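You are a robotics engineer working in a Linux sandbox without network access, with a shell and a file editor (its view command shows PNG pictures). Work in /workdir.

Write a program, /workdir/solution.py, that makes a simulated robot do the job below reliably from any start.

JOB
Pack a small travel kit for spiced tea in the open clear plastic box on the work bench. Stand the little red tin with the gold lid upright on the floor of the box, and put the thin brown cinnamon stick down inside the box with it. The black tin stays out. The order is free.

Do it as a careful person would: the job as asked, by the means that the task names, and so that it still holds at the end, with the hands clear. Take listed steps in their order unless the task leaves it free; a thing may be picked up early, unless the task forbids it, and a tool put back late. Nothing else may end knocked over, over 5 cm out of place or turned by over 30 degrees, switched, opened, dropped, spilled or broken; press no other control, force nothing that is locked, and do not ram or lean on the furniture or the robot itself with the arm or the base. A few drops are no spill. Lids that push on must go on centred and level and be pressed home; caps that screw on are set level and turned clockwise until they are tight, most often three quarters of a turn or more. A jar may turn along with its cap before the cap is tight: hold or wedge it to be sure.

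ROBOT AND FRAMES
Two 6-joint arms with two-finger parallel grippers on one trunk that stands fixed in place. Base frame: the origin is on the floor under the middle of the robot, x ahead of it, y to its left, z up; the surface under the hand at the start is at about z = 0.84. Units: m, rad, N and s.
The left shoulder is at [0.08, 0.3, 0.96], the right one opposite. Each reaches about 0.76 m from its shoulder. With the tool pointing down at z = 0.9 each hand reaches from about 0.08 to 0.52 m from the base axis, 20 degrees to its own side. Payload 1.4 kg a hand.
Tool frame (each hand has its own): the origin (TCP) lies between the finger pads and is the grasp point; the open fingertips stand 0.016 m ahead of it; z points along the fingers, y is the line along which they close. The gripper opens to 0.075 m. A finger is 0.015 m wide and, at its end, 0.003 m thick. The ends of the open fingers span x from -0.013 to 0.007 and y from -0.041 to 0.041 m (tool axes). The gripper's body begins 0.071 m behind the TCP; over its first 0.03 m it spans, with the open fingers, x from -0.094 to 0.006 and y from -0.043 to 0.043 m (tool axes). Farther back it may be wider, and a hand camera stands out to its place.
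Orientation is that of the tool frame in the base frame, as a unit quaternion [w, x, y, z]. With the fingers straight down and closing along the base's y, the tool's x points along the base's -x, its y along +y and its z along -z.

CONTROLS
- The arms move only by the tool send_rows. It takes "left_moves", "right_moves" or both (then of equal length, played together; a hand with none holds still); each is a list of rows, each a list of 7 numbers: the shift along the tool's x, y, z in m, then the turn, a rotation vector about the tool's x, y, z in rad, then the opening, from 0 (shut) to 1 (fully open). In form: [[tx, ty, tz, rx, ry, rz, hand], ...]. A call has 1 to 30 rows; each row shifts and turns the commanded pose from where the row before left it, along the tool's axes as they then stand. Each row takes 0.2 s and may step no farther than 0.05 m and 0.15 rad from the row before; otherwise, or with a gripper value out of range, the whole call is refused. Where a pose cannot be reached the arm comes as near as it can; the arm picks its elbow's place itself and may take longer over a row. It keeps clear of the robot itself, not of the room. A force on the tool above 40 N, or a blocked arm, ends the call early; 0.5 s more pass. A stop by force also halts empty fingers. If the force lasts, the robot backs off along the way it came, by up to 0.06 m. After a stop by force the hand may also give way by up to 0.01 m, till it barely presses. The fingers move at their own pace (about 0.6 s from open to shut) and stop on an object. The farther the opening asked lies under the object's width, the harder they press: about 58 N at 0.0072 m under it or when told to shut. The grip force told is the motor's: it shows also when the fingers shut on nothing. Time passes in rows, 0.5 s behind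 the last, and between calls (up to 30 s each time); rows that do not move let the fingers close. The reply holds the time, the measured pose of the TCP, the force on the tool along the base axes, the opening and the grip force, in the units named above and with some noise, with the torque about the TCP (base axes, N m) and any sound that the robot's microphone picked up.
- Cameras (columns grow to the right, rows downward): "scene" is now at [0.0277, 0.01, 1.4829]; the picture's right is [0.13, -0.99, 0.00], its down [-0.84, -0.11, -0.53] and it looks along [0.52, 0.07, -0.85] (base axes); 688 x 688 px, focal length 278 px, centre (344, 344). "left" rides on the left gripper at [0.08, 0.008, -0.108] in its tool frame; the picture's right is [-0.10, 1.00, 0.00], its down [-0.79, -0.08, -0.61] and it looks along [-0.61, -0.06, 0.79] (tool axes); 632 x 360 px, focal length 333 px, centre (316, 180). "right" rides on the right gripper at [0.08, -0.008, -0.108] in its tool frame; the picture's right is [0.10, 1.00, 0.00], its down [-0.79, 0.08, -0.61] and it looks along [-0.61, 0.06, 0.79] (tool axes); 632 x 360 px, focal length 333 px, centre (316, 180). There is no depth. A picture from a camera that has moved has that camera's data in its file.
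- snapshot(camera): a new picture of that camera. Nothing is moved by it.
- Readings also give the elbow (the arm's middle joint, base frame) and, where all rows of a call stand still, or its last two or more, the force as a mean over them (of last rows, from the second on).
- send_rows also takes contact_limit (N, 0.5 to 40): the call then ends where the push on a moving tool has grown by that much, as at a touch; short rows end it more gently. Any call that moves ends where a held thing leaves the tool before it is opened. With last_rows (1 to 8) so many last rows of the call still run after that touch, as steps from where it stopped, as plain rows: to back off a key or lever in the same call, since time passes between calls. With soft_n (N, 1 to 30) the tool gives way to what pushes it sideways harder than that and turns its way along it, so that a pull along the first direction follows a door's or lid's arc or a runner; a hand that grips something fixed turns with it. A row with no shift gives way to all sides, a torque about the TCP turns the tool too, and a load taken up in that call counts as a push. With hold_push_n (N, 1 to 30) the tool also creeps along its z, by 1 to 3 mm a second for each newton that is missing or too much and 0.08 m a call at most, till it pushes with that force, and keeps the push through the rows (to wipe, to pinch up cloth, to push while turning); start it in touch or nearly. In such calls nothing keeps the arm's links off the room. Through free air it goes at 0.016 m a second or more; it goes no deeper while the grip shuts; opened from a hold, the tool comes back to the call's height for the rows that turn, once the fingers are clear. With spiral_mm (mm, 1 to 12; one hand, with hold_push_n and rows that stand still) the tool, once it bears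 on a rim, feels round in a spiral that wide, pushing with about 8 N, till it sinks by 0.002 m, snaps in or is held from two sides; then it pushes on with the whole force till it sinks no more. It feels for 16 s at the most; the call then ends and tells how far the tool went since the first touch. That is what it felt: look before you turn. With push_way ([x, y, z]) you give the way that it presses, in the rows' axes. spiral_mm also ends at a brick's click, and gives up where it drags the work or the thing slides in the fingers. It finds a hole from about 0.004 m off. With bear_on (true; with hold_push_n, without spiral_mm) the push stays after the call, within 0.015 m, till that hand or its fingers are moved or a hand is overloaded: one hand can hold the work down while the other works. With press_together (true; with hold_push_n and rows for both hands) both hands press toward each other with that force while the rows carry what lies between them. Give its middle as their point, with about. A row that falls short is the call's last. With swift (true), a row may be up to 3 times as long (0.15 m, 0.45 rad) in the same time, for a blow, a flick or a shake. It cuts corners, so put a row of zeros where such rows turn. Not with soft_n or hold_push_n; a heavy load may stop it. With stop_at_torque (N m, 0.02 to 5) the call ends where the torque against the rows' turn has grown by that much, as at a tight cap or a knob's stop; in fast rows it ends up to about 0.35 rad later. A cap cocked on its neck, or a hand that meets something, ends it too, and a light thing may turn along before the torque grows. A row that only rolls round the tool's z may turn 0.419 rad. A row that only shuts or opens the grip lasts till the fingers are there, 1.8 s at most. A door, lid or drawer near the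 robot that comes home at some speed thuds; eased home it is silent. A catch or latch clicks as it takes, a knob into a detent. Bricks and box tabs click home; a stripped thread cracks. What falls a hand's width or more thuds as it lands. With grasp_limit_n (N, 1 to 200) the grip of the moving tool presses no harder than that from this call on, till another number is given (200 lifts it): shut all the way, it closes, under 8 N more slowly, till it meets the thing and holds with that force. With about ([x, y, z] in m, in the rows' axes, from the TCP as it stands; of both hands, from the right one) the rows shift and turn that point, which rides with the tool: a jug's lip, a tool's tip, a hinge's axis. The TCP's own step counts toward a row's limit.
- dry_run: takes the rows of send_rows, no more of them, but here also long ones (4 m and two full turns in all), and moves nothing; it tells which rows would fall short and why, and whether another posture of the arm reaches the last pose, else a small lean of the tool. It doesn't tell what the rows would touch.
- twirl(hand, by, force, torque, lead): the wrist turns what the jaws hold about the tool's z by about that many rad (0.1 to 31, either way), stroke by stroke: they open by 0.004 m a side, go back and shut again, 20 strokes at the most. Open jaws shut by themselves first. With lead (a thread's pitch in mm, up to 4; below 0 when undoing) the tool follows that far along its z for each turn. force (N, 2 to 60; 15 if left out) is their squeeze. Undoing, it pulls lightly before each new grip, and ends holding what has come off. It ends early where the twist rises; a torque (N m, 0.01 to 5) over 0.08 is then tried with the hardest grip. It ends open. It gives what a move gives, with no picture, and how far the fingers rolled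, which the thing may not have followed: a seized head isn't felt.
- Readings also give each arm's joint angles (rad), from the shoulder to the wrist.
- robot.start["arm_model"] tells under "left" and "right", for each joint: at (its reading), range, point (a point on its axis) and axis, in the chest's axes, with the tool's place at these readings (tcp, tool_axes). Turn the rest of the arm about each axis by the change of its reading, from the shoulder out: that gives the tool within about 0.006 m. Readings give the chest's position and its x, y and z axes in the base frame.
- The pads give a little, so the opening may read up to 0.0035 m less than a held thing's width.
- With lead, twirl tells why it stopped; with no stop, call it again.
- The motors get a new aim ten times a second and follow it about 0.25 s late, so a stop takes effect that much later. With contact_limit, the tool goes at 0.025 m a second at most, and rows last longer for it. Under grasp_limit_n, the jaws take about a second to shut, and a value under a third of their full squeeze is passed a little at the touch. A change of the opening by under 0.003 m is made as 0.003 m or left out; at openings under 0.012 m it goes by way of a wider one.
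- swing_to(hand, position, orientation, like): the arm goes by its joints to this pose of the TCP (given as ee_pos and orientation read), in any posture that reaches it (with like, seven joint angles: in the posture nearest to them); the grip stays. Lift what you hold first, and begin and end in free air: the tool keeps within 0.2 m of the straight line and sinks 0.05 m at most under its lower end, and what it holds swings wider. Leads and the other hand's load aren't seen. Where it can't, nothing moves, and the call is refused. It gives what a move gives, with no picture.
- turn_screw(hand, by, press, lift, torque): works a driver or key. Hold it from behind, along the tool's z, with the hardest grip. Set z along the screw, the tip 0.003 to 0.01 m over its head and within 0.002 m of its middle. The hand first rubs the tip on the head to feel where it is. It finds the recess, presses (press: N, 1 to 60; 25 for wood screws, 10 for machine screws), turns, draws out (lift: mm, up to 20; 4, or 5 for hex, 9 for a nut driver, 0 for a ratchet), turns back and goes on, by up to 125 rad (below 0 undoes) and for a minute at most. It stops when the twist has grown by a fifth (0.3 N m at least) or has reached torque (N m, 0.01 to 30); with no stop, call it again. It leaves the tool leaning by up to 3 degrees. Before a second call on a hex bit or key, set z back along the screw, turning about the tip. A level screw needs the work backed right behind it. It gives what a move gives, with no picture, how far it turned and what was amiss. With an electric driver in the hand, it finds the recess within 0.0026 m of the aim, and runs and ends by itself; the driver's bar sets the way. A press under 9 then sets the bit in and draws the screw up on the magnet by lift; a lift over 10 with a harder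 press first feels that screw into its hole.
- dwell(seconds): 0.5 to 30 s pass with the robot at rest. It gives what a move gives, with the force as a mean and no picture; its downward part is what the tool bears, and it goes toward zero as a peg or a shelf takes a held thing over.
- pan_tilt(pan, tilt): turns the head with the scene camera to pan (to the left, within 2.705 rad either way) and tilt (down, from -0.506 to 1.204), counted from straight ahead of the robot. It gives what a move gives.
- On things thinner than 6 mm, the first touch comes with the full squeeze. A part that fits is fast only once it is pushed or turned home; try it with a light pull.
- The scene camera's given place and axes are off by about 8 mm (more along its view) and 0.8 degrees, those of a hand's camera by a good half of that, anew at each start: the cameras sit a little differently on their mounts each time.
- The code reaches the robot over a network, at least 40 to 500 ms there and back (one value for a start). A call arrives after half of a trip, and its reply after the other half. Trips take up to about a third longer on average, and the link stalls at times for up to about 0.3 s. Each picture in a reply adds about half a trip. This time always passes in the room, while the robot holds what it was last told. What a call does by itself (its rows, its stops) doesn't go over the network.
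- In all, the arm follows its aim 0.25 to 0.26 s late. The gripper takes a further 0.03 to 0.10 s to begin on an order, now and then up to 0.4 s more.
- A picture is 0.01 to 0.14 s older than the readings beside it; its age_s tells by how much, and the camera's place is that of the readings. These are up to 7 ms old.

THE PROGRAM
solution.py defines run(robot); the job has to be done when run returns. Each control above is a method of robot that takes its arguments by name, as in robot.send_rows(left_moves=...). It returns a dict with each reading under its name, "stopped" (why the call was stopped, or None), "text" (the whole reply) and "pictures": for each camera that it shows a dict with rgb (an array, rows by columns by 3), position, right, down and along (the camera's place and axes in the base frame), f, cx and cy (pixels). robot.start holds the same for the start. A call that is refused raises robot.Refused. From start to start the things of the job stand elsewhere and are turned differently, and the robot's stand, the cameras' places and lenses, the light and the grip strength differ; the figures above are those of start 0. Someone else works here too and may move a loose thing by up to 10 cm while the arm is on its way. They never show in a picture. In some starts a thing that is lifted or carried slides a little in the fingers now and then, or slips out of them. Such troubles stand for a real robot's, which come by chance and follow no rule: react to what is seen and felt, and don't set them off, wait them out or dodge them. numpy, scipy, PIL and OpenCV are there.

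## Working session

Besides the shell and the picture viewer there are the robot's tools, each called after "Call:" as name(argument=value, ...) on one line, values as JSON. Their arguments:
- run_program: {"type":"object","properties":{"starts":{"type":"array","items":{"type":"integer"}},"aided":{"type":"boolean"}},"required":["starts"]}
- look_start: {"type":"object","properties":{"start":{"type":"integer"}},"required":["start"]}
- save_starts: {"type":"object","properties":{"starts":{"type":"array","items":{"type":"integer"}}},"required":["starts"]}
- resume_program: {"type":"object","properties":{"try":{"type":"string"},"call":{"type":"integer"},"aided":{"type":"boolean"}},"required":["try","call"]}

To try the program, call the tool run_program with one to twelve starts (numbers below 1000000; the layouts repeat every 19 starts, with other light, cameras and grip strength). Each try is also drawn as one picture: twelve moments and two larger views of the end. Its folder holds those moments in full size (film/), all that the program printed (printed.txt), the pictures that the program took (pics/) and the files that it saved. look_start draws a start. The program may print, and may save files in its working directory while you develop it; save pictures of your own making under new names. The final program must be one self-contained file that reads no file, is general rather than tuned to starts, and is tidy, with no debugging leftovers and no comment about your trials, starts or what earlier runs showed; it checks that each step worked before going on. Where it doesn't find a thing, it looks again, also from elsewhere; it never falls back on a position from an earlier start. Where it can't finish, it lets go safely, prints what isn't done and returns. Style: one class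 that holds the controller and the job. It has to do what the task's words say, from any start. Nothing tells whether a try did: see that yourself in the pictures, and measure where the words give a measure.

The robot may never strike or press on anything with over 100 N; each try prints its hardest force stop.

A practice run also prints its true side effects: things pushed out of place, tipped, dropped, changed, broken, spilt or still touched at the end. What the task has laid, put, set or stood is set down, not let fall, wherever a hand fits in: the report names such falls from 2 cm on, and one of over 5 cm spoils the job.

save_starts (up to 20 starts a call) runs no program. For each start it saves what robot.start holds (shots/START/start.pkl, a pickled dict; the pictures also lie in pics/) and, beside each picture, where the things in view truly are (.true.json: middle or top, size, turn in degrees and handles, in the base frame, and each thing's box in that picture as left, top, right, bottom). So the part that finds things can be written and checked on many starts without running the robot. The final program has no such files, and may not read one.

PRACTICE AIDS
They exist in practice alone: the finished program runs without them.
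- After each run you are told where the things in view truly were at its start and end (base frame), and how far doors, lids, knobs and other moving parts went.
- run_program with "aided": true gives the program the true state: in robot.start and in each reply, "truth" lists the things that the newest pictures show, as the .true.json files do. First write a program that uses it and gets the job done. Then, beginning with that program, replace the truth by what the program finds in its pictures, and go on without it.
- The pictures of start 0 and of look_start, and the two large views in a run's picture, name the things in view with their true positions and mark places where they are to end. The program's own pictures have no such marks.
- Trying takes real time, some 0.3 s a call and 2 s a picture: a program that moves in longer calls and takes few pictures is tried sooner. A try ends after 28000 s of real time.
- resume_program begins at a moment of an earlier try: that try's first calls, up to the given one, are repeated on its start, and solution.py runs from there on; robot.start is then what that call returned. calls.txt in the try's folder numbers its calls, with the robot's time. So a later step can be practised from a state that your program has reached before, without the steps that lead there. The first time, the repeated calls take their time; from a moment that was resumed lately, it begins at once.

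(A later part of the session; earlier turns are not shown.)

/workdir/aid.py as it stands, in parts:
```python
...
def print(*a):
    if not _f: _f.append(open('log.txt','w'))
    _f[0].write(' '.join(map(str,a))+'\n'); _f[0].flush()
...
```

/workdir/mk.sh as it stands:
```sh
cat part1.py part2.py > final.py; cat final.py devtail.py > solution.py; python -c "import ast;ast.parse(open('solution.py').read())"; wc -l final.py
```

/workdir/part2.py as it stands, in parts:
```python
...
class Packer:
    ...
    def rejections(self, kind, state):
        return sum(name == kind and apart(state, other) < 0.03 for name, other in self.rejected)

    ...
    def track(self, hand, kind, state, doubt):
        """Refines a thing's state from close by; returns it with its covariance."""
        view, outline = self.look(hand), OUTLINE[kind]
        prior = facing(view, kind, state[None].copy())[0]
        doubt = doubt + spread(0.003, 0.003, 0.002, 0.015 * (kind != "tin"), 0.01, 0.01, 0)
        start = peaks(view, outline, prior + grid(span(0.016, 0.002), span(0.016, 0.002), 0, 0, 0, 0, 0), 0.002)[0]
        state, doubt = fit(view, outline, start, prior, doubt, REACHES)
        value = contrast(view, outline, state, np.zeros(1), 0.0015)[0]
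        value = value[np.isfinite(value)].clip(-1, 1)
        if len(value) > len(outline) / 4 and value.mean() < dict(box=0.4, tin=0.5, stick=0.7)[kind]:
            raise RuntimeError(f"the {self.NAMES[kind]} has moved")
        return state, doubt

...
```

Call:
run_program(starts=[200,201,202,203,204,205,206,207,208,209,210,211], aided=true)

```text
start 200: the program ran to its end; ended at 185 s after 106 calls; force stops 0; side effects: none; picture: runs/016_start200/film.png
truly, at the start (base frame, m): rooibos tea caddy middle [0.54, 0.087, 0.861], turned 90.0 degrees; food box middle [0.479, 0.281, 0.87], turned -55.0 degrees; lid middle [0.54, -0.023, 0.88], turned 90.0 degrees; black tea caddy middle [0.54, -0.023, 0.861], turned 90.0 degrees; lid middle [0.54, 0.087, 0.88], turned 90.0 degrees; granite mortar middle [0.73, -0.35, 0.878], turned -90.0 degrees; pestle middle [0.75, -0.235, 0.912], turned 90.0 degrees; air release button middle [0.75, -0.09, 0.944], slid to -0.0 (shut 0.0, open 0.003); vacuum canister lid middle [0.746, -0.05, 0.934], turned to -0.0 degrees (shut 0.0, open 100.0); sauce dish middle [0.66, 0.55, 0.854], turned 90.0 degrees; vacuum canister middle [0.75, -0.05, 0.883], turned -90.0 degrees; coffee bean jar middle [0.73, 0.45, 0.89], turned -90.0 degrees; soda flask middle [0.75, 0.365, 0.93], turned -90.0 degrees
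truly, at the end (base frame, m): rooibos tea caddy middle [0.498, 0.257, 0.865], turned 134.0 degrees; food box top [0.479, 0.281, 0.844], turned -55.0 degrees; cinnamon stick middle [0.454, 0.298, 0.85], turned -162.0 degrees; food box middle [0.479, 0.281, 0.87], turned -55.0 degrees; coffee mill crank middle [0.58, 0.648, 0.996], turned to -0.0 degrees (shut 0.0, open 360.0); lid middle [0.498, 0.257, 0.884], turned 134.0 degrees
truly, parts that move: air release button slides from 0 (shut) to 3 (open) mm: -0 at the start, -0 to -0 on the way, -0 at the end; vacuum canister lid turns from 0 (shut) to 100 (open) degrees: -0 at the start, -0 to -0 on the way, -0 at the end; coffee mill crank turns from 0 (shut) to 360 (open) degrees: -0 at the start, -0 to -0 on the way, -0 at the end; vacuum canister pump slides from 0 (shut) to 40 (open) mm: -0 at the start, -0 to -0 on the way, -0 at the end; soda sealing head turns from 0 (shut) to 80 (open) degrees: 0.2 at the start, 0.2 to 0.2 on the way, 0.2 at the end
Done: the red tin and the cinnamon stick are in the box.

start 201: the program ran to its end; ended at 187 s after 115 calls; force stops 0; side effects: none; picture: runs/016_start201/film.png
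truly, at the start (base frame, m): rooibos tea caddy middle [0.49, -0.192, 0.861], turned 90.0 degrees; food box top [0.448, 0.025, 0.844], turned -4.0 degrees; cinnamon stick middle [0.394, 0.143, 0.846], turned -142.0 degrees; food box middle [0.448, 0.025, 0.87], turned -4.0 degrees; lid middle [0.49, -0.302, 0.88], turned 90.0 degrees; black tea caddy middle [0.49, -0.302, 0.861], turned 90.0 degrees; lid middle [0.49, -0.192, 0.88], turned 90.0 degrees; sauce dish middle [0.61, 0.5, 0.854], turned 90.0 degrees; coffee bean jar middle [0.68, 0.4, 0.89], turned -90.0 degrees; granite mortar middle [0.68, -0.4, 0.878], turned -90.0 degrees; pestle middle [0.7, -0.285, 0.912], turned 90.0 degrees; soda flask middle [0.7, 0.315, 0.93], turned -90.0 degrees; garlic clove middle [0.61, -0.515, 0.847], turned 90.0 degrees; garlic clove middle [0.65, -0.511, 0.847], turned 120.0 degrees; coffee mill crank middle [0.53, 0.598, 0.996], turned to -0.0 degrees (shut 0.0, open 360.0); air release button middle [0.7, -0.14, 0.944], slid to -0.0 (shut 0.0, open 0.003)
truly, at the end (base frame, m): rooibos tea caddy middle [0.421, 0.027, 0.865], turned 166.0 degrees; cinnamon stick middle [0.481, 0.027, 0.85], turned -59.0 degrees; food box middle [0.45, 0.026, 0.87], turned -3.0 degrees; coffee mill crank middle [0.53, 0.598, 0.996], turned to -0.0 degrees (shut 0.0, open 360.0); lid middle [0.49, -0.302, 0.88], turned 90.0 degrees; black tea caddy middle [0.49, -0.302, 0.861], turned 90.0 degrees; sauce dish middle [0.61, 0.5, 0.854], turned 90.0 degrees; garlic clove middle [0.61, -0.515, 0.847], turned 90.0 degrees
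truly, parts that move: coffee mill crank turns from 0 (shut) to 360 (open) degrees: -0 at the start, -0 to -0 on the way, -0 at the end; air release button slides from 0 (shut) to 3 (open) mm: -0 at the start, -0 to -0 on the way, -0 at the end; vacuum canister lid turns from 0 (shut) to 100 (open) degrees: -0 at the start, -0 to -0 on the way, -0 at the end; vacuum canister pump slides from 0 (shut) to 40 (open) mm: -0 at the start, -0 to -0 on the way, -0 at the end; soda sealing head turns from 0 (shut) to 80 (open) degrees: 0.2 at the start, 0.2 to 0.2 on the way, 0.2 at the end
Done: the red tin and the cinnamon stick are in the box.

start 202: the program ran to its end; ended at 147 s after 107 calls; force stops 0; side effects: none; picture: runs/016_start202/film.png
truly, at the start (base frame, m): rooibos tea caddy middle [0.54, -0.255, 0.861], turned 90.0 degrees; food box top [0.485, -0.092, 0.844], turned -21.0 degrees; cinnamon stick middle [0.535, 0.022, 0.846], turned -105.0 degrees; food box middle [0.485, -0.092, 0.87], turned -21.0 degrees; lid middle [0.54, -0.255, 0.88], turned 90.0 degrees; black tea caddy middle [0.54, -0.365, 0.861], turned 90.0 degrees; granite mortar middle [0.73, -0.35, 0.878], turned -90.0 degrees; pestle middle [0.75, -0.235, 0.912], turned 90.0 degrees; soda flask middle [0.75, 0.365, 0.93], turned -90.0 degrees; sauce dish middle [0.66, 0.55, 0.854], turned 90.0 degrees; coffee bean jar middle [0.73, 0.45, 0.89], turned -90.0 degrees; coffee mill crank middle [0.58, 0.648, 0.996], turned to -0.0 degrees (shut 0.0, open 360.0); soda siphon stand middle [0.768, 0.23, 0.995], turned -90.0 degrees; vacuum canister lid middle [0.746, -0.05, 0.934], turned to -0.0 degrees (shut 0.0, open 100.0); vacuum canister middle [0.75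, -0.05, 0.883], turned -90.0 degrees; vacuum canister pump middle [0.75, -0.05, 1.008], slid to -0.0 (shut 0.0, open 0.04)
truly, at the end (base frame, m): rooibos tea caddy middle [0.512, -0.098, 0.865], turned 149.0 degrees; food box top [0.481, -0.092, 0.844], turned -19.0 degrees; cinnamon stick middle [0.45, -0.086, 0.85], turned -127.0 degrees; food box middle [0.481, -0.092, 0.87], turned -19.0 degrees; lid middle [0.54, -0.365, 0.88], turned 90.0 degrees; black tea caddy middle [0.54, -0.365, 0.861], turned 90.0 degrees; coffee mill crank middle [0.58, 0.648, 0.996], turned to -0.0 degrees (shut 0.0, open 360.0)
truly, parts that move: coffee mill crank turns from 0 (shut) to 360 (open) degrees: -0 at the start, -0 to -0 on the way, -0 at the end; vacuum canister lid turns from 0 (shut) to 100 (open) degrees: -0 at the start, -0 to -0 on the way, -0 at the end; vacuum canister pump slides from 0 (shut) to 40 (open) mm: -0 at the start, -0 to -0 on the way, -0 at the end; soda sealing head turns from 0 (shut) to 80 (open) degrees: 0.2 at the start, 0.2 to 0.2 on the way, 0.2 at the end; nutcracker ram slides from -2 (shut) to 38 (open) mm: 0 at the start, 0 to 0 on the way, 0 at the end; air release button slides from 0 (shut) to 3 (open) mm: -0 at the start, -0 to -0 on the way, -0 at the end
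Done: the red tin and the cinnamon stick are in the box.

start 203: the program ran to its end; ended at 151 s after 114 calls; force stops 0; side effects: none; picture: runs/016_start203/film.png
truly, at the start (base frame, m): rooibos tea caddy middle [0.54, 0.096, 0.861], turned 90.0 degrees; cinnamon stick middle [0.468, 0.481, 0.846], turned -79.0 degrees; food box middle [0.548, 0.279, 0.87], turned -142.0 degrees; lid middle [0.54, 0.096, 0.88], turned 90.0 degrees; lid middle [0.54, -0.014, 0.88], turned 90.0 degrees; black tea caddy middle [0.54, -0.014, 0.861], turned 90.0 degrees; granite mortar middle [0.73, -0.35, 0.878], turned -90.0 degrees; pestle middle [0.75, -0.235, 0.912], turned 90.0 degrees; soda flask middle [0.75, 0.365, 0.93], turned -90.0 degrees; sauce dish middle [0.66, 0.55, 0.854], turned 90.0 degrees; coffee bean jar middle [0.73, 0.45, 0.89], turned -90.0 degrees; coffee mill crank middle [0.58, 0.648, 0.996], turned to -0.0 degrees (shut 0.0, open 360.0); air release button middle [0.75, -0.09, 0.944], slid to -0.0 (shut 0.0, open 0.003); soda siphon stand middle [0.768, 0.23, 0.995], turned -90.0 degrees; vacuum canister lid middle [0.746, -0.05, 0.934], turned to -0.0 degrees (shut 0.0, open 100.0); vacuum canister middle [0.75, -0.05, 0.883], turned -90.0 degrees
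truly, at the end (base frame, m): rooibos tea caddy middle [0.573, 0.298, 0.865], turned 63.0 degrees; food box top [0.547, 0.28, 0.844], turned -142.0 degrees; cinnamon stick middle [0.521, 0.265, 0.85], turned -35.0 degrees; food box middle [0.547, 0.28, 0.87], turned -142.0 degrees; coffee mill crank middle [0.58, 0.648, 0.996], turned to -0.0 degrees (shut 0.0, open 360.0); lid middle [0.573, 0.298, 0.884], turned 63.0 degrees
truly, parts that move: coffee mill crank turns from 0 (shut) to 360 (open) degrees: -0 at the start, -0 to -0 on the way, -0 at the end; air release button slides from 0 (shut) to 3 (open) mm: -0 at the start, -0 to -0 on the way, -0 at the end; vacuum canister lid turns from 0 (shut) to 100 (open) degrees: -0 at the start, -0 to -0 on the way, -0 at the end; soda sealing head turns from 0 (shut) to 80 (open) degrees: 0.2 at the start, 0.2 to 0.2 on the way, 0.2 at the end; vacuum canister pump slides from 0 (shut) to 40 (open) mm: -0 at the start, -0 to -0 on the way, -0 at the end
Done: the red tin and the cinnamon stick are in the box.

start 204: the program ran to its end; ended at 199 s after 108 calls; force stops 0; side effects: none; picture: runs/016_start204/film.png
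truly, at the start (base frame, m): rooibos tea caddy middle [0.499, -0.15, 0.861], turned 90.0 degrees; food box top [0.461, 0.046, 0.844], turned 178.0 degrees; cinnamon stick middle [0.403, 0.172, 0.846], turned -20.0 degrees; food box middle [0.461, 0.046, 0.87], turned 178.0 degrees; lid middle [0.499, -0.26, 0.88], turned 90.0 degrees; black tea caddy middle [0.499, -0.26, 0.861], turned 90.0 degrees; lid middle [0.499, -0.15, 0.88], turned 90.0 degrees; sauce dish middle [0.66, 0.5, 0.854], turned 90.0 degrees; garlic clove middle [0.66, -0.515, 0.847], turned 90.0 degrees; coffee bean jar middle [0.73, 0.4, 0.89], turned -90.0 degrees; granite mortar middle [0.73, -0.4, 0.878], turned -90.0 degrees; soda flask middle [0.75, 0.315, 0.93], turned -90.0 degrees; pestle middle [0.75, -0.285, 0.912], turned 90.0 degrees; coffee mill crank middle [0.58, 0.598, 0.996], turned to -0.0 degrees (shut 0.0, open 360.0); vacuum canister lid middle [0.746, -0.1, 0.934], turned to -0.0 degrees (shut 0.0, open 100.0); vacuum canister middle [0.75, -0.1, 0.883], turned -90.0 degrees
truly, at the end (base frame, m): rooibos tea caddy middle [0.433, 0.05, 0.865], turned 165.0 degrees; cinnamon stick middle [0.492, 0.044, 0.85], turned 52.0 degrees; food box middle [0.46, 0.044, 0.87], turned 178.0 degrees; coffee mill crank middle [0.58, 0.598, 0.996], turned to -0.0 degrees (shut 0.0, open 360.0); lid middle [0.499, -0.26, 0.88], turned 90.0 degrees; black tea caddy middle [0.499, -0.26, 0.861], turned 90.0 degrees
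truly, parts that move: coffee mill crank turns from 0 (shut) to 360 (open) degrees: -0 at the start, -0 to -0 on the way, -0 at the end; vacuum canister lid turns from 0 (shut) to 100 (open) degrees: -0 at the start, -0 to -0 on the way, -0 at the end; vacuum canister pump slides from 0 (shut) to 40 (open) mm: -0 at the start, -0 to -0 on the way, -0 at the end; air release button slides from 0 (shut) to 3 (open) mm: -0 at the start, -0 to -0 on the way, -0 at the end; soda sealing head turns from 0 (shut) to 80 (open) degrees: 0.2 at the start, 0.2 to 0.2 on the way, 0.2 at the end; nutcracker ram slides from -2 (shut) to 38 (open) mm: 0 at the start, 0 to 0 on the way, 0 at the end
Done: the red tin and the cinnamon stick are in the box.

start 205: the program ran to its end; ended at 172 s after 100 calls; force stops 0; side effects: none; picture: runs/016_start205/film.png
truly, at the start (base frame, m): rooibos tea caddy middle [0.49, -0.319, 0.861], turned 90.0 degrees; food box top [0.519, -0.215, 0.844], turned -6.0 degrees; cinnamon stick middle [0.517, -0.082, 0.846], turned 71.0 degrees; food box middle [0.519, -0.215, 0.87], turned -6.0 degrees; sauce dish middle [0.61, 0.5, 0.854], turned 90.0 degrees; coffee bean jar middle [0.68, 0.4, 0.89], turned -90.0 degrees; soda flask middle [0.7, 0.315, 0.93], turned -90.0 degrees; lid middle [0.49, -0.429, 0.88], turned 90.0 degrees; black tea caddy middle [0.49, -0.429, 0.861], turned 90.0 degrees; coffee mill crank middle [0.53, 0.598, 0.996], turned to -0.0 degrees (shut 0.0, open 360.0); lid middle [0.49, -0.319, 0.88], turned 90.0 degrees; soda siphon stand middle [0.718, 0.18, 0.995], turned -90.0 degrees; soda sealing head middle [0.696, 0.18, 1.179], turned to 0.2 degrees (shut 0.0, open 80.0)
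truly, at the end (base frame, m): rooibos tea caddy middle [0.493, -0.209, 0.865], turned 130.0 degrees; cinnamon stick middle [0.554, -0.213, 0.85], turned 111.0 degrees; food box middle [0.521, -0.213, 0.87], turned -4.0 degrees; lid middle [0.49, -0.429, 0.88], turned 90.0 degrees; black tea caddy middle [0.49, -0.429, 0.861], turned 90.0 degrees; coffee mill crank middle [0.53, 0.598, 0.996], turned to -0.0 degrees (shut 0.0, open 360.0); lid middle [0.493, -0.209, 0.884], turned 130.0 degrees; garlic clove middle [0.61, -0.515, 0.847], turned 90.0 degrees
truly, parts that move: coffee mill crank turns from 0 (shut) to 360 (open) degrees: -0 at the start, -0 to -0 on the way, -0 at the end; soda sealing head turns from 0 (shut) to 80 (open) degrees: 0.2 at the start, 0.2 to 0.2 on the way, 0.2 at the end; vacuum canister lid turns from 0 (shut) to 100 (open) degrees: -0 at the start, -0 to -0 on the way, -0 at the end; vacuum canister pump slides from 0 (shut) to 40 (open) mm: -0 at the start, -0 to -0 on the way, -0 at the end; nutcracker ram slides from -2 (shut) to 38 (open) mm: 0 at the start, 0 to 0 on the way, 0 at the end; air release button slides from 0 (shut) to 3 (open) mm: -0 at the start, -0 to -0 on the way, -0 at the end
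Done: the red tin and the cinnamon stick are in the box.

start 206: the program ran to its end; ended at 169 s after 113 calls; force stops 0; side effects: none; picture: runs/016_start206/film.png
truly, at the start (base frame, m): rooibos tea caddy middle [0.384, -0.15, 0.861], turned 90.0 degrees; food box top [0.45, 0.101, 0.844], turned -146.0 degrees; cinnamon stick middle [0.39, 0.258, 0.846], turned 4.0 degrees; food box middle [0.45, 0.101, 0.87], turned -146.0 degrees; lid middle [0.384, -0.26, 0.88], turned 90.0 degrees; black tea caddy middle [0.384, -0.26, 0.861], turned 90.0 degrees; lid middle [0.384, -0.15, 0.88], turned 90.0 degrees; sauce dish middle [0.61, 0.5, 0.854], turned 90.0 degrees; coffee bean jar middle [0.68, 0.4, 0.89], turned -90.0 degrees; soda flask middle [0.7, 0.315, 0.93], turned -90.0 degrees; coffee mill crank middle [0.53, 0.598, 0.996], turned to -0.0 degrees (shut 0.0, open 360.0); garlic clove middle [0.61, -0.515, 0.847], turned 90.0 degrees; soda siphon stand middle [0.718, 0.18, 0.995], turned -90.0 degrees; granite mortar middle [0.68, -0.4, 0.878], turned -90.0 degrees; pestle middle [0.7, -0.285, 0.912], turned 90.0 degrees; air release button middle [0.7, -0.14, 0.944], slid to -0.0 (shut 0.0, open 0.003)
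truly, at the end (base frame, m): rooibos tea caddy middle [0.484, 0.114, 0.865], turned 100.0 degrees; food box top [0.45, 0.101, 0.844], turned -146.0 degrees; cinnamon stick middle [0.427, 0.091, 0.85], turned 141.0 degrees; food box middle [0.45, 0.101, 0.87], turned -146.0 degrees; lid middle [0.384, -0.26, 0.88], turned 90.0 degrees; coffee mill crank middle [0.53, 0.598, 0.996], turned to -0.0 degrees (shut 0.0, open 360.0); black tea caddy middle [0.384, -0.26, 0.861], turned 90.0 degrees; sauce dish middle [0.61, 0.5, 0.854], turned 90.0 degrees
truly, parts that move: coffee mill crank turns from 0 (shut) to 360 (open) degrees: -0 at the start, -0 to -0 on the way, -0 at the end; air release button slides from 0 (shut) to 3 (open) mm: -0 at the start, -0 to -0 on the way, -0 at the end; soda sealing head turns from 0 (shut) to 80 (open) degrees: 0.2 at the start, 0.2 to 0.2 on the way, 0.2 at the end; vacuum canister lid turns from 0 (shut) to 100 (open) degrees: -0 at the start, -0 to -0 on the way, -0 at the end; vacuum canister pump slides from 0 (shut) to 40 (open) mm: -0 at the start, -0 to -0 on the way, -0 at the end
Done: the red tin and the cinnamon stick are in the box.

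start 207: the program ran to its end; ended at 179 s after 107 calls; force stops 0; side effects: none; picture: runs/016_start207/film.png
truly, at the start (base frame, m): rooibos tea caddy middle [0.49, -0.282, 0.861], turned 90.0 degrees; food box top [0.495, -0.076, 0.844], turned -94.0 degrees; cinnamon stick middle [0.474, 0.094, 0.846], turned 52.0 degrees; food box middle [0.495, -0.076, 0.87], turned -94.0 degrees; lid middle [0.49, -0.392, 0.88], turned 90.0 degrees; black tea caddy middle [0.49, -0.392, 0.861], turned 90.0 degrees; sauce dish middle [0.61, 0.5, 0.854], turned 90.0 degrees; coffee bean jar middle [0.68, 0.4, 0.89], turned -90.0 degrees; soda flask middle [0.7, 0.315, 0.93], turned -90.0 degrees; garlic clove middle [0.61, -0.515, 0.847], turned 90.0 degrees; coffee mill crank middle [0.53, 0.598, 0.996], turned to -0.0 degrees (shut 0.0, open 360.0); lid middle [0.49, -0.282, 0.88], turned 90.0 degrees; garlic clove middle [0.65, -0.511, 0.847], turned 120.0 degrees; soda siphon stand middle [0.718, 0.18, 0.995], turned -90.0 degrees; garlic clove middle [0.69, -0.507, 0.847], turned 150.0 degrees; nutcracker ram middle [0.69, -0.65, 0.973], slid to 0.0 (shut -0.002, open 0.038)
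truly, at the end (base frame, m): rooibos tea caddy middle [0.495, -0.106, 0.865], turned 80.0 degrees; food box top [0.494, -0.075, 0.844], turned -92.0 degrees; cinnamon stick middle [0.501, -0.046, 0.85], turned 25.0 degrees; food box middle [0.494, -0.075, 0.87], turned -92.0 degrees; lid middle [0.49, -0.392, 0.88], turned 90.0 degrees; black tea caddy middle [0.49, -0.392, 0.861], turned 90.0 degrees; coffee mill crank middle [0.53, 0.598, 0.996], turned to -0.0 degrees (shut 0.0, open 360.0); garlic clove middle [0.61, -0.515, 0.847], turned 90.0 degrees; sauce dish middle [0.61, 0.5, 0.854], turned 90.0 degrees
truly, parts that move: coffee mill crank turns from 0 (shut) to 360 (open) degrees: -0 at the start, -0 to -0 on the way, -0 at the end; nutcracker ram slides from -2 (shut) to 38 (open) mm: 0 at the start, 0 to 0 on the way, 0 at the end; soda sealing head turns from 0 (shut) to 80 (open) degrees: 0.2 at the start, 0.2 to 0.2 on the way, 0.2 at the end; vacuum canister lid turns from 0 (shut) to 100 (open) degrees: -0 at the start, -0 to -0 on the way, -0 at the end; vacuum canister pump slides from 0 (shut) to 40 (open) mm: -0 at the start, -0 to -0 on the way, -0 at the end; air release button slides from 0 (shut) to 3 (open) mm: -0 at the start, -0 to -0 on the way, -0 at the end
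Done: the red tin and the cinnamon stick are in the box.

start 208: the program ran to its end; ended at 183 s after 121 calls; force stops 0; side effects: none; picture: runs/016_start208/film.png
truly, at the start (base frame, m): rooibos tea caddy middle [0.54, -0.155, 0.861], turned 90.0 degrees; food box top [0.52, -0.008, 0.844], turned -172.0 degrees; cinnamon stick middle [0.489, 0.104, 0.846], turned 131.0 degrees; food box middle [0.52, -0.008, 0.87], turned -172.0 degrees; lid middle [0.54, -0.265, 0.88], turned 90.0 degrees; black tea caddy middle [0.54, -0.265, 0.861], turned 90.0 degrees; lid middle [0.54, -0.155, 0.88], turned 90.0 degrees; granite mortar middle [0.73, -0.35, 0.878], turned -90.0 degrees; pestle middle [0.75, -0.235, 0.912], turned 90.0 degrees; soda flask middle [0.75, 0.365, 0.93], turned -90.0 degrees; sauce dish middle [0.66, 0.55, 0.854], turned 90.0 degrees; coffee bean jar middle [0.73, 0.45, 0.89], turned -90.0 degrees; air release button middle [0.75, -0.09, 0.944], slid to -0.0 (shut 0.0, open 0.003); soda siphon stand middle [0.768, 0.23, 0.995], turned -90.0 degrees; vacuum canister lid middle [0.746, -0.05, 0.934], turned to -0.0 degrees (shut 0.0, open 100.0); vacuum canister middle [0.75, -0.05, 0.883], turned -90.0 degrees
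truly, at the end (base frame, m): rooibos tea caddy middle [0.557, 0.002, 0.865], turned 141.0 degrees; food box top [0.525, -0.011, 0.844], turned -170.0 degrees; cinnamon stick middle [0.5, -0.02, 0.85], turned 83.0 degrees; food box middle [0.525, -0.011, 0.87], turned -170.0 degrees; coffee mill crank middle [0.58, 0.648, 0.996], turned to -0.0 degrees (shut 0.0, open 360.0); lid middle [0.54, -0.265, 0.88], turned 90.0 degrees
truly, parts that move: air release button slides from 0 (shut) to 3 (open) mm: -0 at the start, -0 to -0 on the way, -0 at the end; vacuum canister lid turns from 0 (shut) to 100 (open) degrees: -0 at the start, -0 to -0 on the way, -0 at the end; soda sealing head turns from 0 (shut) to 80 (open) degrees: 0.2 at the start, 0.2 to 0.2 on the way, 0.2 at the end; vacuum canister pump slides from 0 (shut) to 40 (open) mm: -0 at the start, -0 to -0 on the way, -0 at the end; coffee mill crank turns from 0 (shut) to 360 (open) degrees: -0 at the start, -0 to -0 on the way, -0 at the end
Done: the red tin and the cinnamon stick are in the box.

start 209: the program ran to its end; ended at 156 s after 109 calls; force stops 0; side effects: none; picture: runs/016_start209/film.png
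truly, at the start (base frame, m): rooibos tea caddy middle [0.59, 0.011, 0.861], turned 90.0 degrees; food box top [0.588, 0.211, 0.844], turned -52.0 degrees; cinnamon stick middle [0.45, 0.368, 0.846], turned -60.0 degrees; food box middle [0.588, 0.211, 0.87], turned -52.0 degrees; lid middle [0.59, -0.099, 0.88], turned 90.0 degrees; black tea caddy middle [0.59, -0.099, 0.861], turned 90.0 degrees; lid middle [0.59, 0.011, 0.88], turned 90.0 degrees; coffee mill crank middle [0.63, 0.598, 0.996], turned to -0.0 degrees (shut 0.0, open 360.0); granite mortar middle [0.78, -0.4, 0.878], turned -90.0 degrees; coffee bean jar middle [0.78, 0.4, 0.89], turned -90.0 degrees; pestle middle [0.8, -0.285, 0.912], turned 90.0 degrees; soda flask middle [0.8, 0.315, 0.93], turned -90.0 degrees
truly, at the end (base frame, m): rooibos tea caddy middle [0.612, 0.189, 0.865], turned 141.0 degrees; food box top [0.588, 0.206, 0.844], turned -50.0 degrees; cinnamon stick middle [0.568, 0.226, 0.85], turned -159.0 degrees; food box middle [0.588, 0.206, 0.87], turned -50.0 degrees; coffee mill crank middle [0.63, 0.598, 0.996], turned to -0.0 degrees (shut 0.0, open 360.0)
truly, parts that move: coffee mill crank turns from 0 (shut) to 360 (open) degrees: -0 at the start, -0 to -0 on the way, -0 at the end; soda sealing head turns from 0 (shut) to 80 (open) degrees: 0.2 at the start, 0.2 to 0.2 on the way, 0.2 at the end; vacuum canister lid turns from 0 (shut) to 100 (open) degrees: -0 at the start, -0 to -0 on the way, -0 at the end; vacuum canister pump slides from 0 (shut) to 40 (open) mm: -0 at the start, -0 to -0 on the way, -0 at the end; air release button slides from 0 (shut) to 3 (open) mm: -0 at the start, -0 to -0 on the way, -0 at the end
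Done: the red tin and the cinnamon stick are in the box.

start 210: the program ran to its end; ended at 184 s after 124 calls; force stops 0; side effects: none; picture: runs/016_start210/film.png
truly, at the start (base frame, m): rooibos tea caddy middle [0.59, -0.067, 0.861], turned 90.0 degrees; food box top [0.471, 0.033, 0.844], turned -77.0 degrees; cinnamon stick middle [0.531, 0.181, 0.846], turned -3.0 degrees; food box middle [0.471, 0.033, 0.87], turned -77.0 degrees; lid middle [0.59, -0.177, 0.88], turned 90.0 degrees; black tea caddy middle [0.59, -0.177, 0.861], turned 90.0 degrees; lid middle [0.59, -0.067, 0.88], turned 90.0 degrees; granite mortar middle [0.78, -0.35, 0.878], turned -90.0 degrees; sauce dish middle [0.71, 0.55, 0.854], turned 90.0 degrees; soda flask middle [0.8, 0.365, 0.93], turned -90.0 degrees; coffee bean jar middle [0.78, 0.45, 0.89], turned -90.0 degrees; pestle middle [0.8, -0.235, 0.912], turned 90.0 degrees; coffee mill crank middle [0.63, 0.648, 0.996], turned to -0.0 degrees (shut 0.0, open 360.0)
truly, at the end (base frame, m): rooibos tea caddy middle [0.463, -0.02, 0.865], turned 103.0 degrees; food box top [0.466, -0.05, 0.844], turned -75.0 degrees; cinnamon stick middle [0.477, -0.08, 0.85], turned 40.0 degrees; food box middle [0.466, -0.05, 0.87], turned -75.0 degrees
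truly, parts that move: coffee mill crank turns from 0 (shut) to 360 (open) degrees: -0 at the start, -0 to -0 on the way, -0 at the end; vacuum canister pump slides from 0 (shut) to 40 (open) mm: -0 at the start, -0 to -0 on the way, -0 at the end; vacuum canister lid turns from 0 (shut) to 100 (open) degrees: -0 at the start, -0 to -0 on the way, -0 at the end; air release button slides from 0 (shut) to 3 (open) mm: -0 at the start, -0 to -0 on the way, -0 at the end; soda sealing head turns from 0 (shut) to 80 (open) degrees: 0.2 at the start, 0.2 to 0.2 on the way, 0.2 at the end
Setback: the box is not where it was seen
Done: the red tin and the cinnamon stick are in the box.

start 211: the program ran to its end; ended at 156 s after 102 calls; force stops 0; side effects: none; picture: runs/016_start211/film.png
truly, at the start (base frame, m): rooibos tea caddy middle [0.54, -0.326, 0.861], turned 90.0 degrees; food box top [0.449, -0.195, 0.844], turned -77.0 degrees; cinnamon stick middle [0.572, -0.09, 0.846], turned 61.0 degrees; food box middle [0.449, -0.195, 0.87], turned -77.0 degrees; lid middle [0.54, -0.326, 0.88], turned 90.0 degrees; sauce dish middle [0.66, 0.5, 0.854], turned 90.0 degrees; coffee bean jar middle [0.73, 0.4, 0.89], turned -90.0 degrees; soda flask middle [0.75, 0.315, 0.93], turned -90.0 degrees; soda siphon stand middle [0.768, 0.18, 0.995], turned -90.0 degrees; granite mortar middle [0.73, -0.4, 0.878], turned -90.0 degrees; pestle middle [0.75, -0.285, 0.912], turned 90.0 degrees
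truly, at the end (base frame, m): rooibos tea caddy middle [0.462, -0.222, 0.865], turned 104.0 degrees; food box top [0.449, -0.195, 0.844], turned -77.0 degrees; cinnamon stick middle [0.436, -0.164, 0.85], turned -157.0 degrees; food box middle [0.449, -0.195, 0.87], turned -77.0 degrees; lid middle [0.54, -0.436, 0.88], turned 90.0 degrees; black tea caddy middle [0.54, -0.436, 0.861], turned 90.0 degrees; lid middle [0.462, -0.222, 0.884], turned 104.0 degrees; coffee mill crank middle [0.58, 0.598, 0.996], turned to -0.0 degrees (shut 0.0, open 360.0)
truly, parts that move: soda sealing head turns from 0 (shut) to 80 (open) degrees: 0.2 at the start, 0.2 to 0.2 on the way, 0.2 at the end; coffee mill crank turns from 0 (shut) to 360 (open) degrees: -0 at the start, -0 to -0 on the way, -0 at the end; vacuum canister lid turns from 0 (shut) to 100 (open) degrees: -0 at the start, -0 to -0 on the way, -0 at the end; vacuum canister pump slides from 0 (shut) to 40 (open) mm: -0 at the start, -0 to -0 on the way, -0 at the end; nutcracker ram slides from -2 (shut) to 38 (open) mm: 0 at the start, 0 to 0 on the way, 0 at the end; air release button slides from 0 (shut) to 3 (open) mm: -0 at the start, -0 to -0 on the way, -0 at the end
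Done: the red tin and the cinnamon stick are in the box.
```

```bash
cd /workdir; python st.py 'runs/016*' 2>&1 | tail -30; python t27.py 'runs/016*' | cut -c1-330; grep -h "load tilt" runs/016*/log.txt | sed 's/.*off//; s/ w .*//' | tr -d '[]' | awk '{for(i=1;i<=3;i++){if($i>mx[i])mx[i]=$i; if($i<mn[i])mn[i]=$i}} END{print mn[1],mx[1],mn[2],mx[2],mn[3],mx[3]}'
```

```text
016_start200 49.0   settle miss [-2.1  1.3 -1.9]
016_start210 46.5 PRINT Setback: the box is not where it was seen
dest tin             n= 25 [0.1  0.14 0.44 1.74 2.77] 016_start201 016_start208
moved box            n=  2 [ 4.    7.96 43.61 79.26 83.22] 016_start209 016_start210
moved stick          n=  8 [4.47 4.66 5.1  8.41 9.49] 016_start209 016_start204
moved tin            n=  2 [4.12 4.17 4.56 4.96 5.  ] 016_start208 016_start209
red                  n= 36 [-0.08 -0.02  0.59  0.7   0.74] 016_start210 016_start211
search box depth2    n= 25 [0.32 0.56 0.76 0.88 0.88] 016_start210 016_start208
search box depth3    n= 24 [0.53 0.63 0.74 0.88 0.9 ] 016_start208 016_start206
search stick depth2  n= 24 [0.69 0.79 0.99 1.   1.  ] 016_start203 016_start211
search tin depth2    n= 36 [0.66 0.69 0.9  0.96 0.99] 016_start201 016_start203
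tilt tin             n= 37 [0.  0.  1.  5.4 8. ] 016_start200 016_start207
touch                n= 36 [-6.3  -3.73 -0.35  2.12  2.3 ] 016_start200 016_start202
touch xy             n= 36 [0.1  0.13 0.78 5.02 6.21] 016_start200 016_start210
w tin                n= 37 [49.2 49.2 49.9 50.2 50.2] 016_start210 016_start207
held tin 37 low [((0.65,), '016_start210:4'), ((0.85,), '016_start211:4'), ((0.88,), '016_start208:5'), ((0.89,), '016_start202:4')] med (0.93,) high [(0.96,), (0.96,), (0.96,), (0.98,)]
inspect stick False 12 low [((0.4, -0.07), '016_start205:7'), ((0.42, -0.01), '016_start211:7'), ((0.42, 0.25), '016_start210:9'), ((0.44, 0.13), '016_start200:7')] med (0.46, 0.47) high [(0.5, 0.23), (0.51, 0.64), (0.59, 0.11), (0.59, 0.59)]
inspect stick True 12 low [((0, 0), '016_start204:15'), ((0.4, -0.19), '016_start201:15'), ((0.54, 0.28), '016_start205:15'), ((0.62, 0.02), '016_start209:15')] med (0.84, 0.28) high [(0.92, 0.16), (0.94, 0.34), (1.0, 0.3), (1.0, 0.37)]
inspect tin True 24 low [((0.66, -0.01), '016_start201:7'), ((0.66, 0.03), '016_start207:7'), ((0.7, -0.08), '016_start210:17'), ((0.74, -0.04), '016_start210:9')] med (0.88, 0.17) high [(0.96, 0.63), (0.96, 0.67), (0.98, 0.67), (0.99, 0.69)]
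sight stick False 25 low [((0.04, -0.1), '016_start205:5'), ((0.11, -0.14), '016_start207:5'), ((0.11, -0.04), '016_start202:5'), ((0.14, -0.1), '016_start209:5')] med (0.29, 0.06) high [(0.5, 0.09), (0.52, 0.81), (0.53, -0.06), (0.53, 0.2)]
sight tin False 13 low [((-0.0, -0.21), '016_start209:5'), ((0, 0), '016_start201:5'), ((0, 0), '016_start202:5'), ((0, 0), '016_start204:5')] med (0.1, -0.11) high [(0.12, -0.08), (0.14, -0.04), (0.15, -0.1), (0.18, -0.07)]
sight tin True 12 low [((0.58, 0.02), '016_start210:15'), ((0.61, -0.18), '016_start200:13'), ((0.63, -0.03), '016_start205:13'), ((0.64, -0.04), '016_start201:13')] med (0.71, -0.09) high [(0.91, -0.19), (0.96, 0.67), (0.97, 0.78), (0.98, 0.69)]
track box 24 low [((0.42, 0.51), '016_start204:6'), ((0.58, 0.46), '016_start211:14'), ((0.62, 0.5), '016_start205:6'), ((0.64, 0.47), '016_start205:14')] med (0.83, 0.66) high [(0.89, 0.56), (0.9, 0.46), (0.98, 0.49), (0.99, 0.24)]
track stick 24 low [((0.96, 1.0), '016_start205:10'), ((0.97, 1.0), '016_start205:11'), ((0.97, 1.0), '016_start211:10'), ((0.98, 1.0), '016_start211:11')] med (1.0, 1.0) high [(1.0, 1.0), (1.0, 1.0), (1.0, 1.0), (1.0, 1.0)]
track tin 24 low [((0.62, 1.0), '016_start210:3'), ((0.77, 1.0), '016_start210:2'), ((0.82, 0.91), '016_start208:2'), ((0.82, 1.0), '016_start211:2')] med (0.87, 1.0) high [(0.9, 1.0), (0.91, 1.0), (0.91, 1.0), (0.92, 1.0)]
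-2.9 3.9 -0.3 0.4 -1.6 3.2
```

```bash
cd /workdir && grep -h "place/\|search.* box\|track box" runs/016*/log.txt | grep "track box" | sed 's/  */ /g' | cut -c1-90; cut -c1-150 runs/016_start210/log.txt | head -24
```

```text
 65.1 #6 track box [-0.6 -1.8 -0.1] -2.6° w[-1.9 1.7]
 152.8 #14 track box [ 1.2 -2.7 -0.1] -3.6° w[0.2 1.6]
 54.2 #6 track box [-1.4 -4.3 -0.7] -2.1° w[-1.3 -2.4]
 145.5 #14 track box [-0.4 -0.7 0.1] 0.1°
 50.3 #6 track box [-0.8 6.2 2.3] 0.6° w[-2.7 1.2]
 118.6 #14 track box [ 6.5 10.2 -4.9] -3.9° w[-2.7 -0.2]
 48.2 #6 track box [1.7 0.9 0.6] -0.9° w[0.4 0.9]
 118.4 #14 track box [-1.1 -0.2 0. ] -0.5° w[0.5 1.2]
 56.4 #6 track box [ 3. -1.6 0.1] 1.7° w[-3.1 -2.7]
 156.1 #14 track box [-1.1 -8.8 7.6] -2.0° w[-0.3 4.7]
 49.7 #6 track box [ 5.2 6.5 -1.1] 2.9° w[1.2 1.5]
 136.6 #14 track box [2.2 3.1 1.3] 1.7° w[2.3 2.3]
 54.0 #6 track box [ 2.3 2.1 -0.3] -2.6° w[ 1. -0.6]
 137.7 #14 track box [ 0.1 -0.4 -1.8] -1.6° w[-0.6 -0.9]
 48.5 #6 track box [-2.1 0.3 1.1] -0.2° w[-1.1 0.3]
 138.0 #14 track box [-4.3 0.6 -0.1] 3.7° w[ 3.2 -0.8]
 62.6 #6 track box [ 1.4 0.2 -1.3] -0.1° w[-2.3 -1.4]
 148.3 #14 track box [-2.7 -4.7 3.3] 1.9° w[4.8 2.3]
 51.6 #6 track box [-1.2 -4.4 6.1] 0.9° w[0.4 3.7]
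 125.0 #14 track box [ 2.2 -0.7 2.9] 0.0° w[0.4 1.3]
 76.1 #8 track box [ 2.9 -5.5 -8.7] 0.1° w[ 0.7 -2.1]
 151.8 #16 track box [-2.6 -0.4 0.2] 1.2° w[ 1.3 -0.9]
 45.4 #6 track box [-0.9 2.3 -0.4] 4.3° w[1.3 2.4]
 124.0 #14 track box [4.4 6.6 1.5] 4.7° w[-1.1 2.2]
  13.1 survey box [-4.7 -0.7 -2.4] 0.8° | stick [-6.5 -0.4 -0.9] 0.3° | tin [-4.   2.1 -0.6] | black [-4.2  1.8 -0.4]
  13.1 plan tin right score -1.5 tilt 27 pick [20.  0.] place (array([30.,  3.]), array([74.,  0.]))
  27.0     #1 search 0.93 red 0.66 tin [ 0.6 -4.2 -6.4] w[-0.2 -3. ]
  28.6     >> TRUTH box moved [ -6. -83.   0.] to [465. -50. 840.] tilt 0
  29.6   #2 track tin [ 4.3 -6.6 -7.2] w[-0.5 -2.5]
  37.8   #3 track tin [ 3.8 -5.2 -5. ] w[-0.7 -2.2]
  40.9   #4 load tilt -30.5 off [0.1 0.  1.8] w 0.0492 true [14.3  4.3 31. ] est [15.3  0.  36.2] tilt 0
  43.0 pick done
  46.5     #5 load tilt -30.5 off [-1.1  0.1  1.7] w 0.0492 true [17.1 11.3 29.8] est [16.3  0.1 35.6] tilt 2
  46.5     #5 search 0.32 red -0.09 box [-24.5  27.9  -5.5] -3.1° w[3.1 1.3]
  46.5 PRINT Setback: the box is not where it was seen
  59.8 survey box [-6.3  0.3 -1.1] 0.5° | stick [-6.4 -0.7 -0.9] 0.1° | black [-4.5  1.9 -0.3]
  71.6     #7 load tilt -30.8 off [-1.3 -0.1  1.6] w 0.0492 true [13.4  7.9 34.3] est [16.7 -0.1 35.5] tilt 7
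  71.6     #7 search 0.79 red -0.11 box [-5.2 -5.1 -7.5] -0.1° w[ 0.6 -1.4]
  76.1     #8 load tilt -30.6 off [-1.5 -0.3  1.7] w 0.0492 true [13.   8.  30.7] est [16.8 -0.3 35.3] tilt 2
  76.1   #8 track box [ 2.9 -5.5 -8.7] 0.1° w[ 0.7 -2.1]
  92.1     touch 1.1 xy [5.2 3.4] F [2.4, 2.2, 1.6]
  94.4   set_down done
  97.2       #9 search 0.84 red -0.12 box [-1.9 -8.3 -2.9] 1.8° w[-0.6 -2.3]
  97.2     #9 search 0.74 red -0.04 tin [ 0.9 -6.9 -5.1] w[-0.6 -2.5]
  97.2   inspect {'tin'} ['tin [-30.    9.3   1.8] true [-29.6   5.3   4. ]']
  97.2 place done
 109.0 survey box [-6.1  0.8 -1.3] 0.1° | tin [-2.4  2.2 -3.5] | stick [-6.4 -0.5 -0.9] 0.1° | black [-4.3  2.  -0.3]
 109.0 plan stick left score -1.5 tilt 27 pick [180.   0.] place (array([34.,  5.]), array([27.,  0.]))
```

```bash
cd /workdir && python ov.py runs/016_start204 2 1.0 5 6 13 14 15 16
```

```text
(no output)
```

View /workdir/v/a.png

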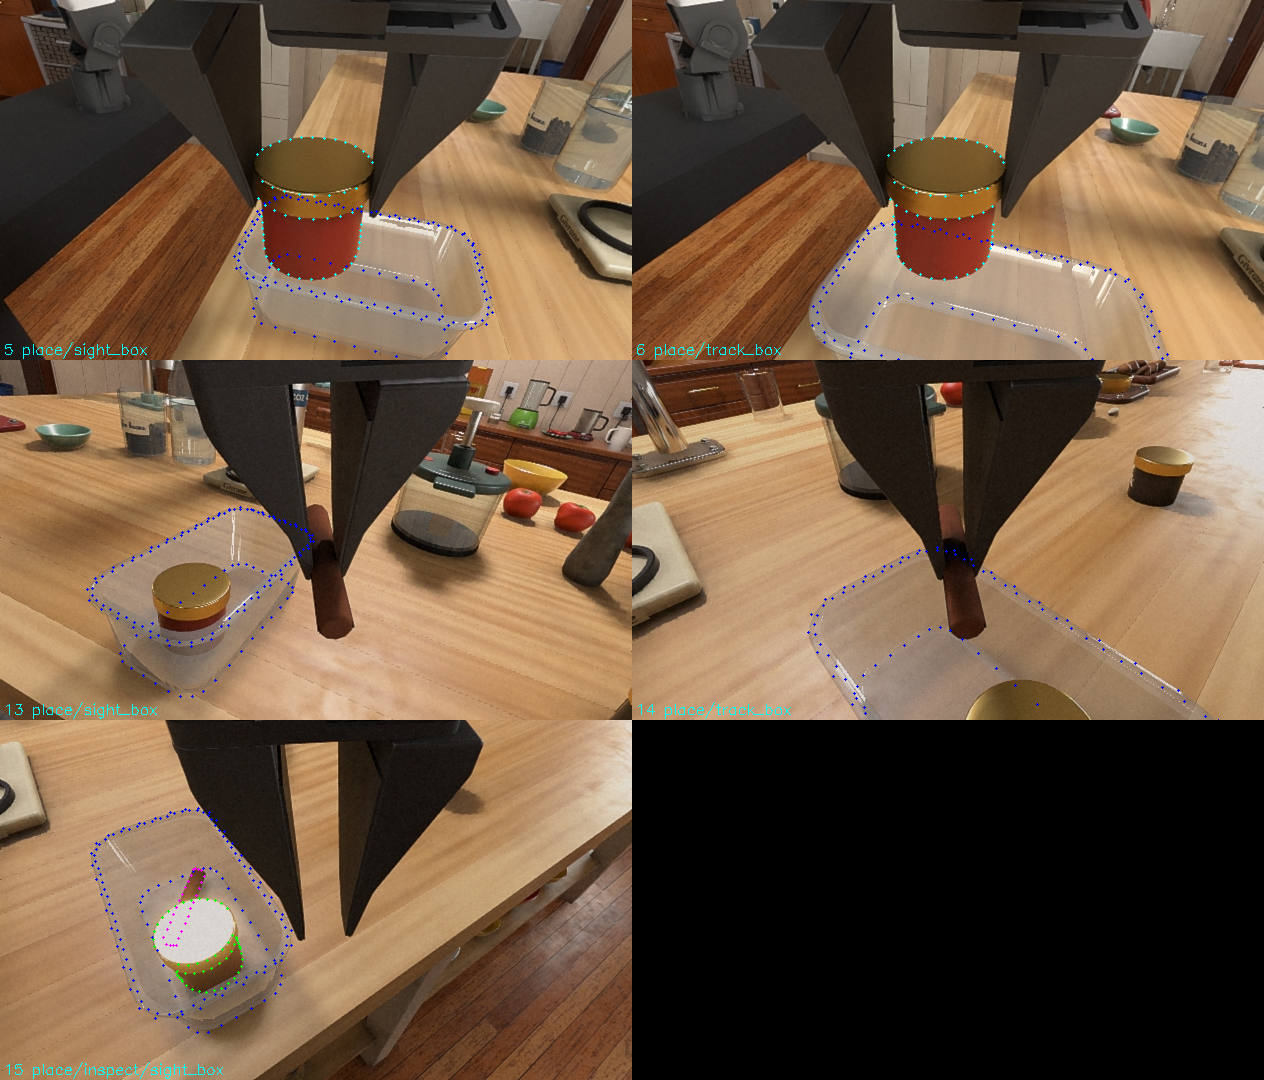

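```bash
cd /workdir && python - <<'E'
s=open('part2.py').read()
old="""        if len(value) > len(outline) / 4 and value.mean() < dict(box=0.4, tin=0.5, stick=0.7)[kind]:
            raise RuntimeError(f"the {self.NAMES[kind]} has moved")
"""
new="""        # Less is asked where a fresh look has shown the thing in the same place again.
        least = dict(box=0.4, tin=0.5, stick=0.7)[kind] - 0.15 * self.rejections(kind, self.things[kind])
        if len(value) > len(outline) / 4 and value.mean() < least:
            self.rejected.append((kind, self.things[kind]))
            raise RuntimeError(f"the {self.NAMES[kind]} seems to have moved")
"""
assert old in s
s=s.replace(old,new)
open('part2.py','w').write(s)
E
sh mk.sh; awk 'length>120{print FILENAME": "FNR": "length}' final.py; python -m pyflakes final.py 2>&1 | head; python -m pycodestyle --max-line-length=120 final.py 2>&1 | head -3
python - <<'E'
import ast
t=ast.parse(open('/workdir/final.py').read())
src=open('/workdir/final.py').read()
import re
for n in ast.walk(t):
    if isinstance(n,ast.FunctionDef):
        if len(re.findall(r'\b'+n.name+r'\b',src))<2: print('unused def',n.name)
        names={x.id for x in ast.walk(n) if isinstance(x,ast.Name)}
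        for a in n.args.args:
            if a.arg not in names and a.arg!='self': print('unused arg',n.name,a.arg)
        if not ast.get_docstring(n) and n.end_lineno-n.lineno>5: print('no doc',n.name,n.end_lineno-n.lineno)
for n in t.body:
    if isinstance(n,ast.Assign):
        for x in ast.walk(n.targets[0]):
            if isinstance(x,ast.Name) and len(re.findall(r'\b'+x.id+r'\b',src))<2: print('unused',x.id)
E
```

```text
938 final.py
final.py: 200: 121
python3.13: No module named pyflakes
python3.13: No module named pycodestyle
unused def run
unused def __init__
no doc __init__ 10
no doc read_chain 6
no doc hand_view 10
no doc plan_pick 13
no doc pick 29
no doc attempt 7
no doc work 12
```

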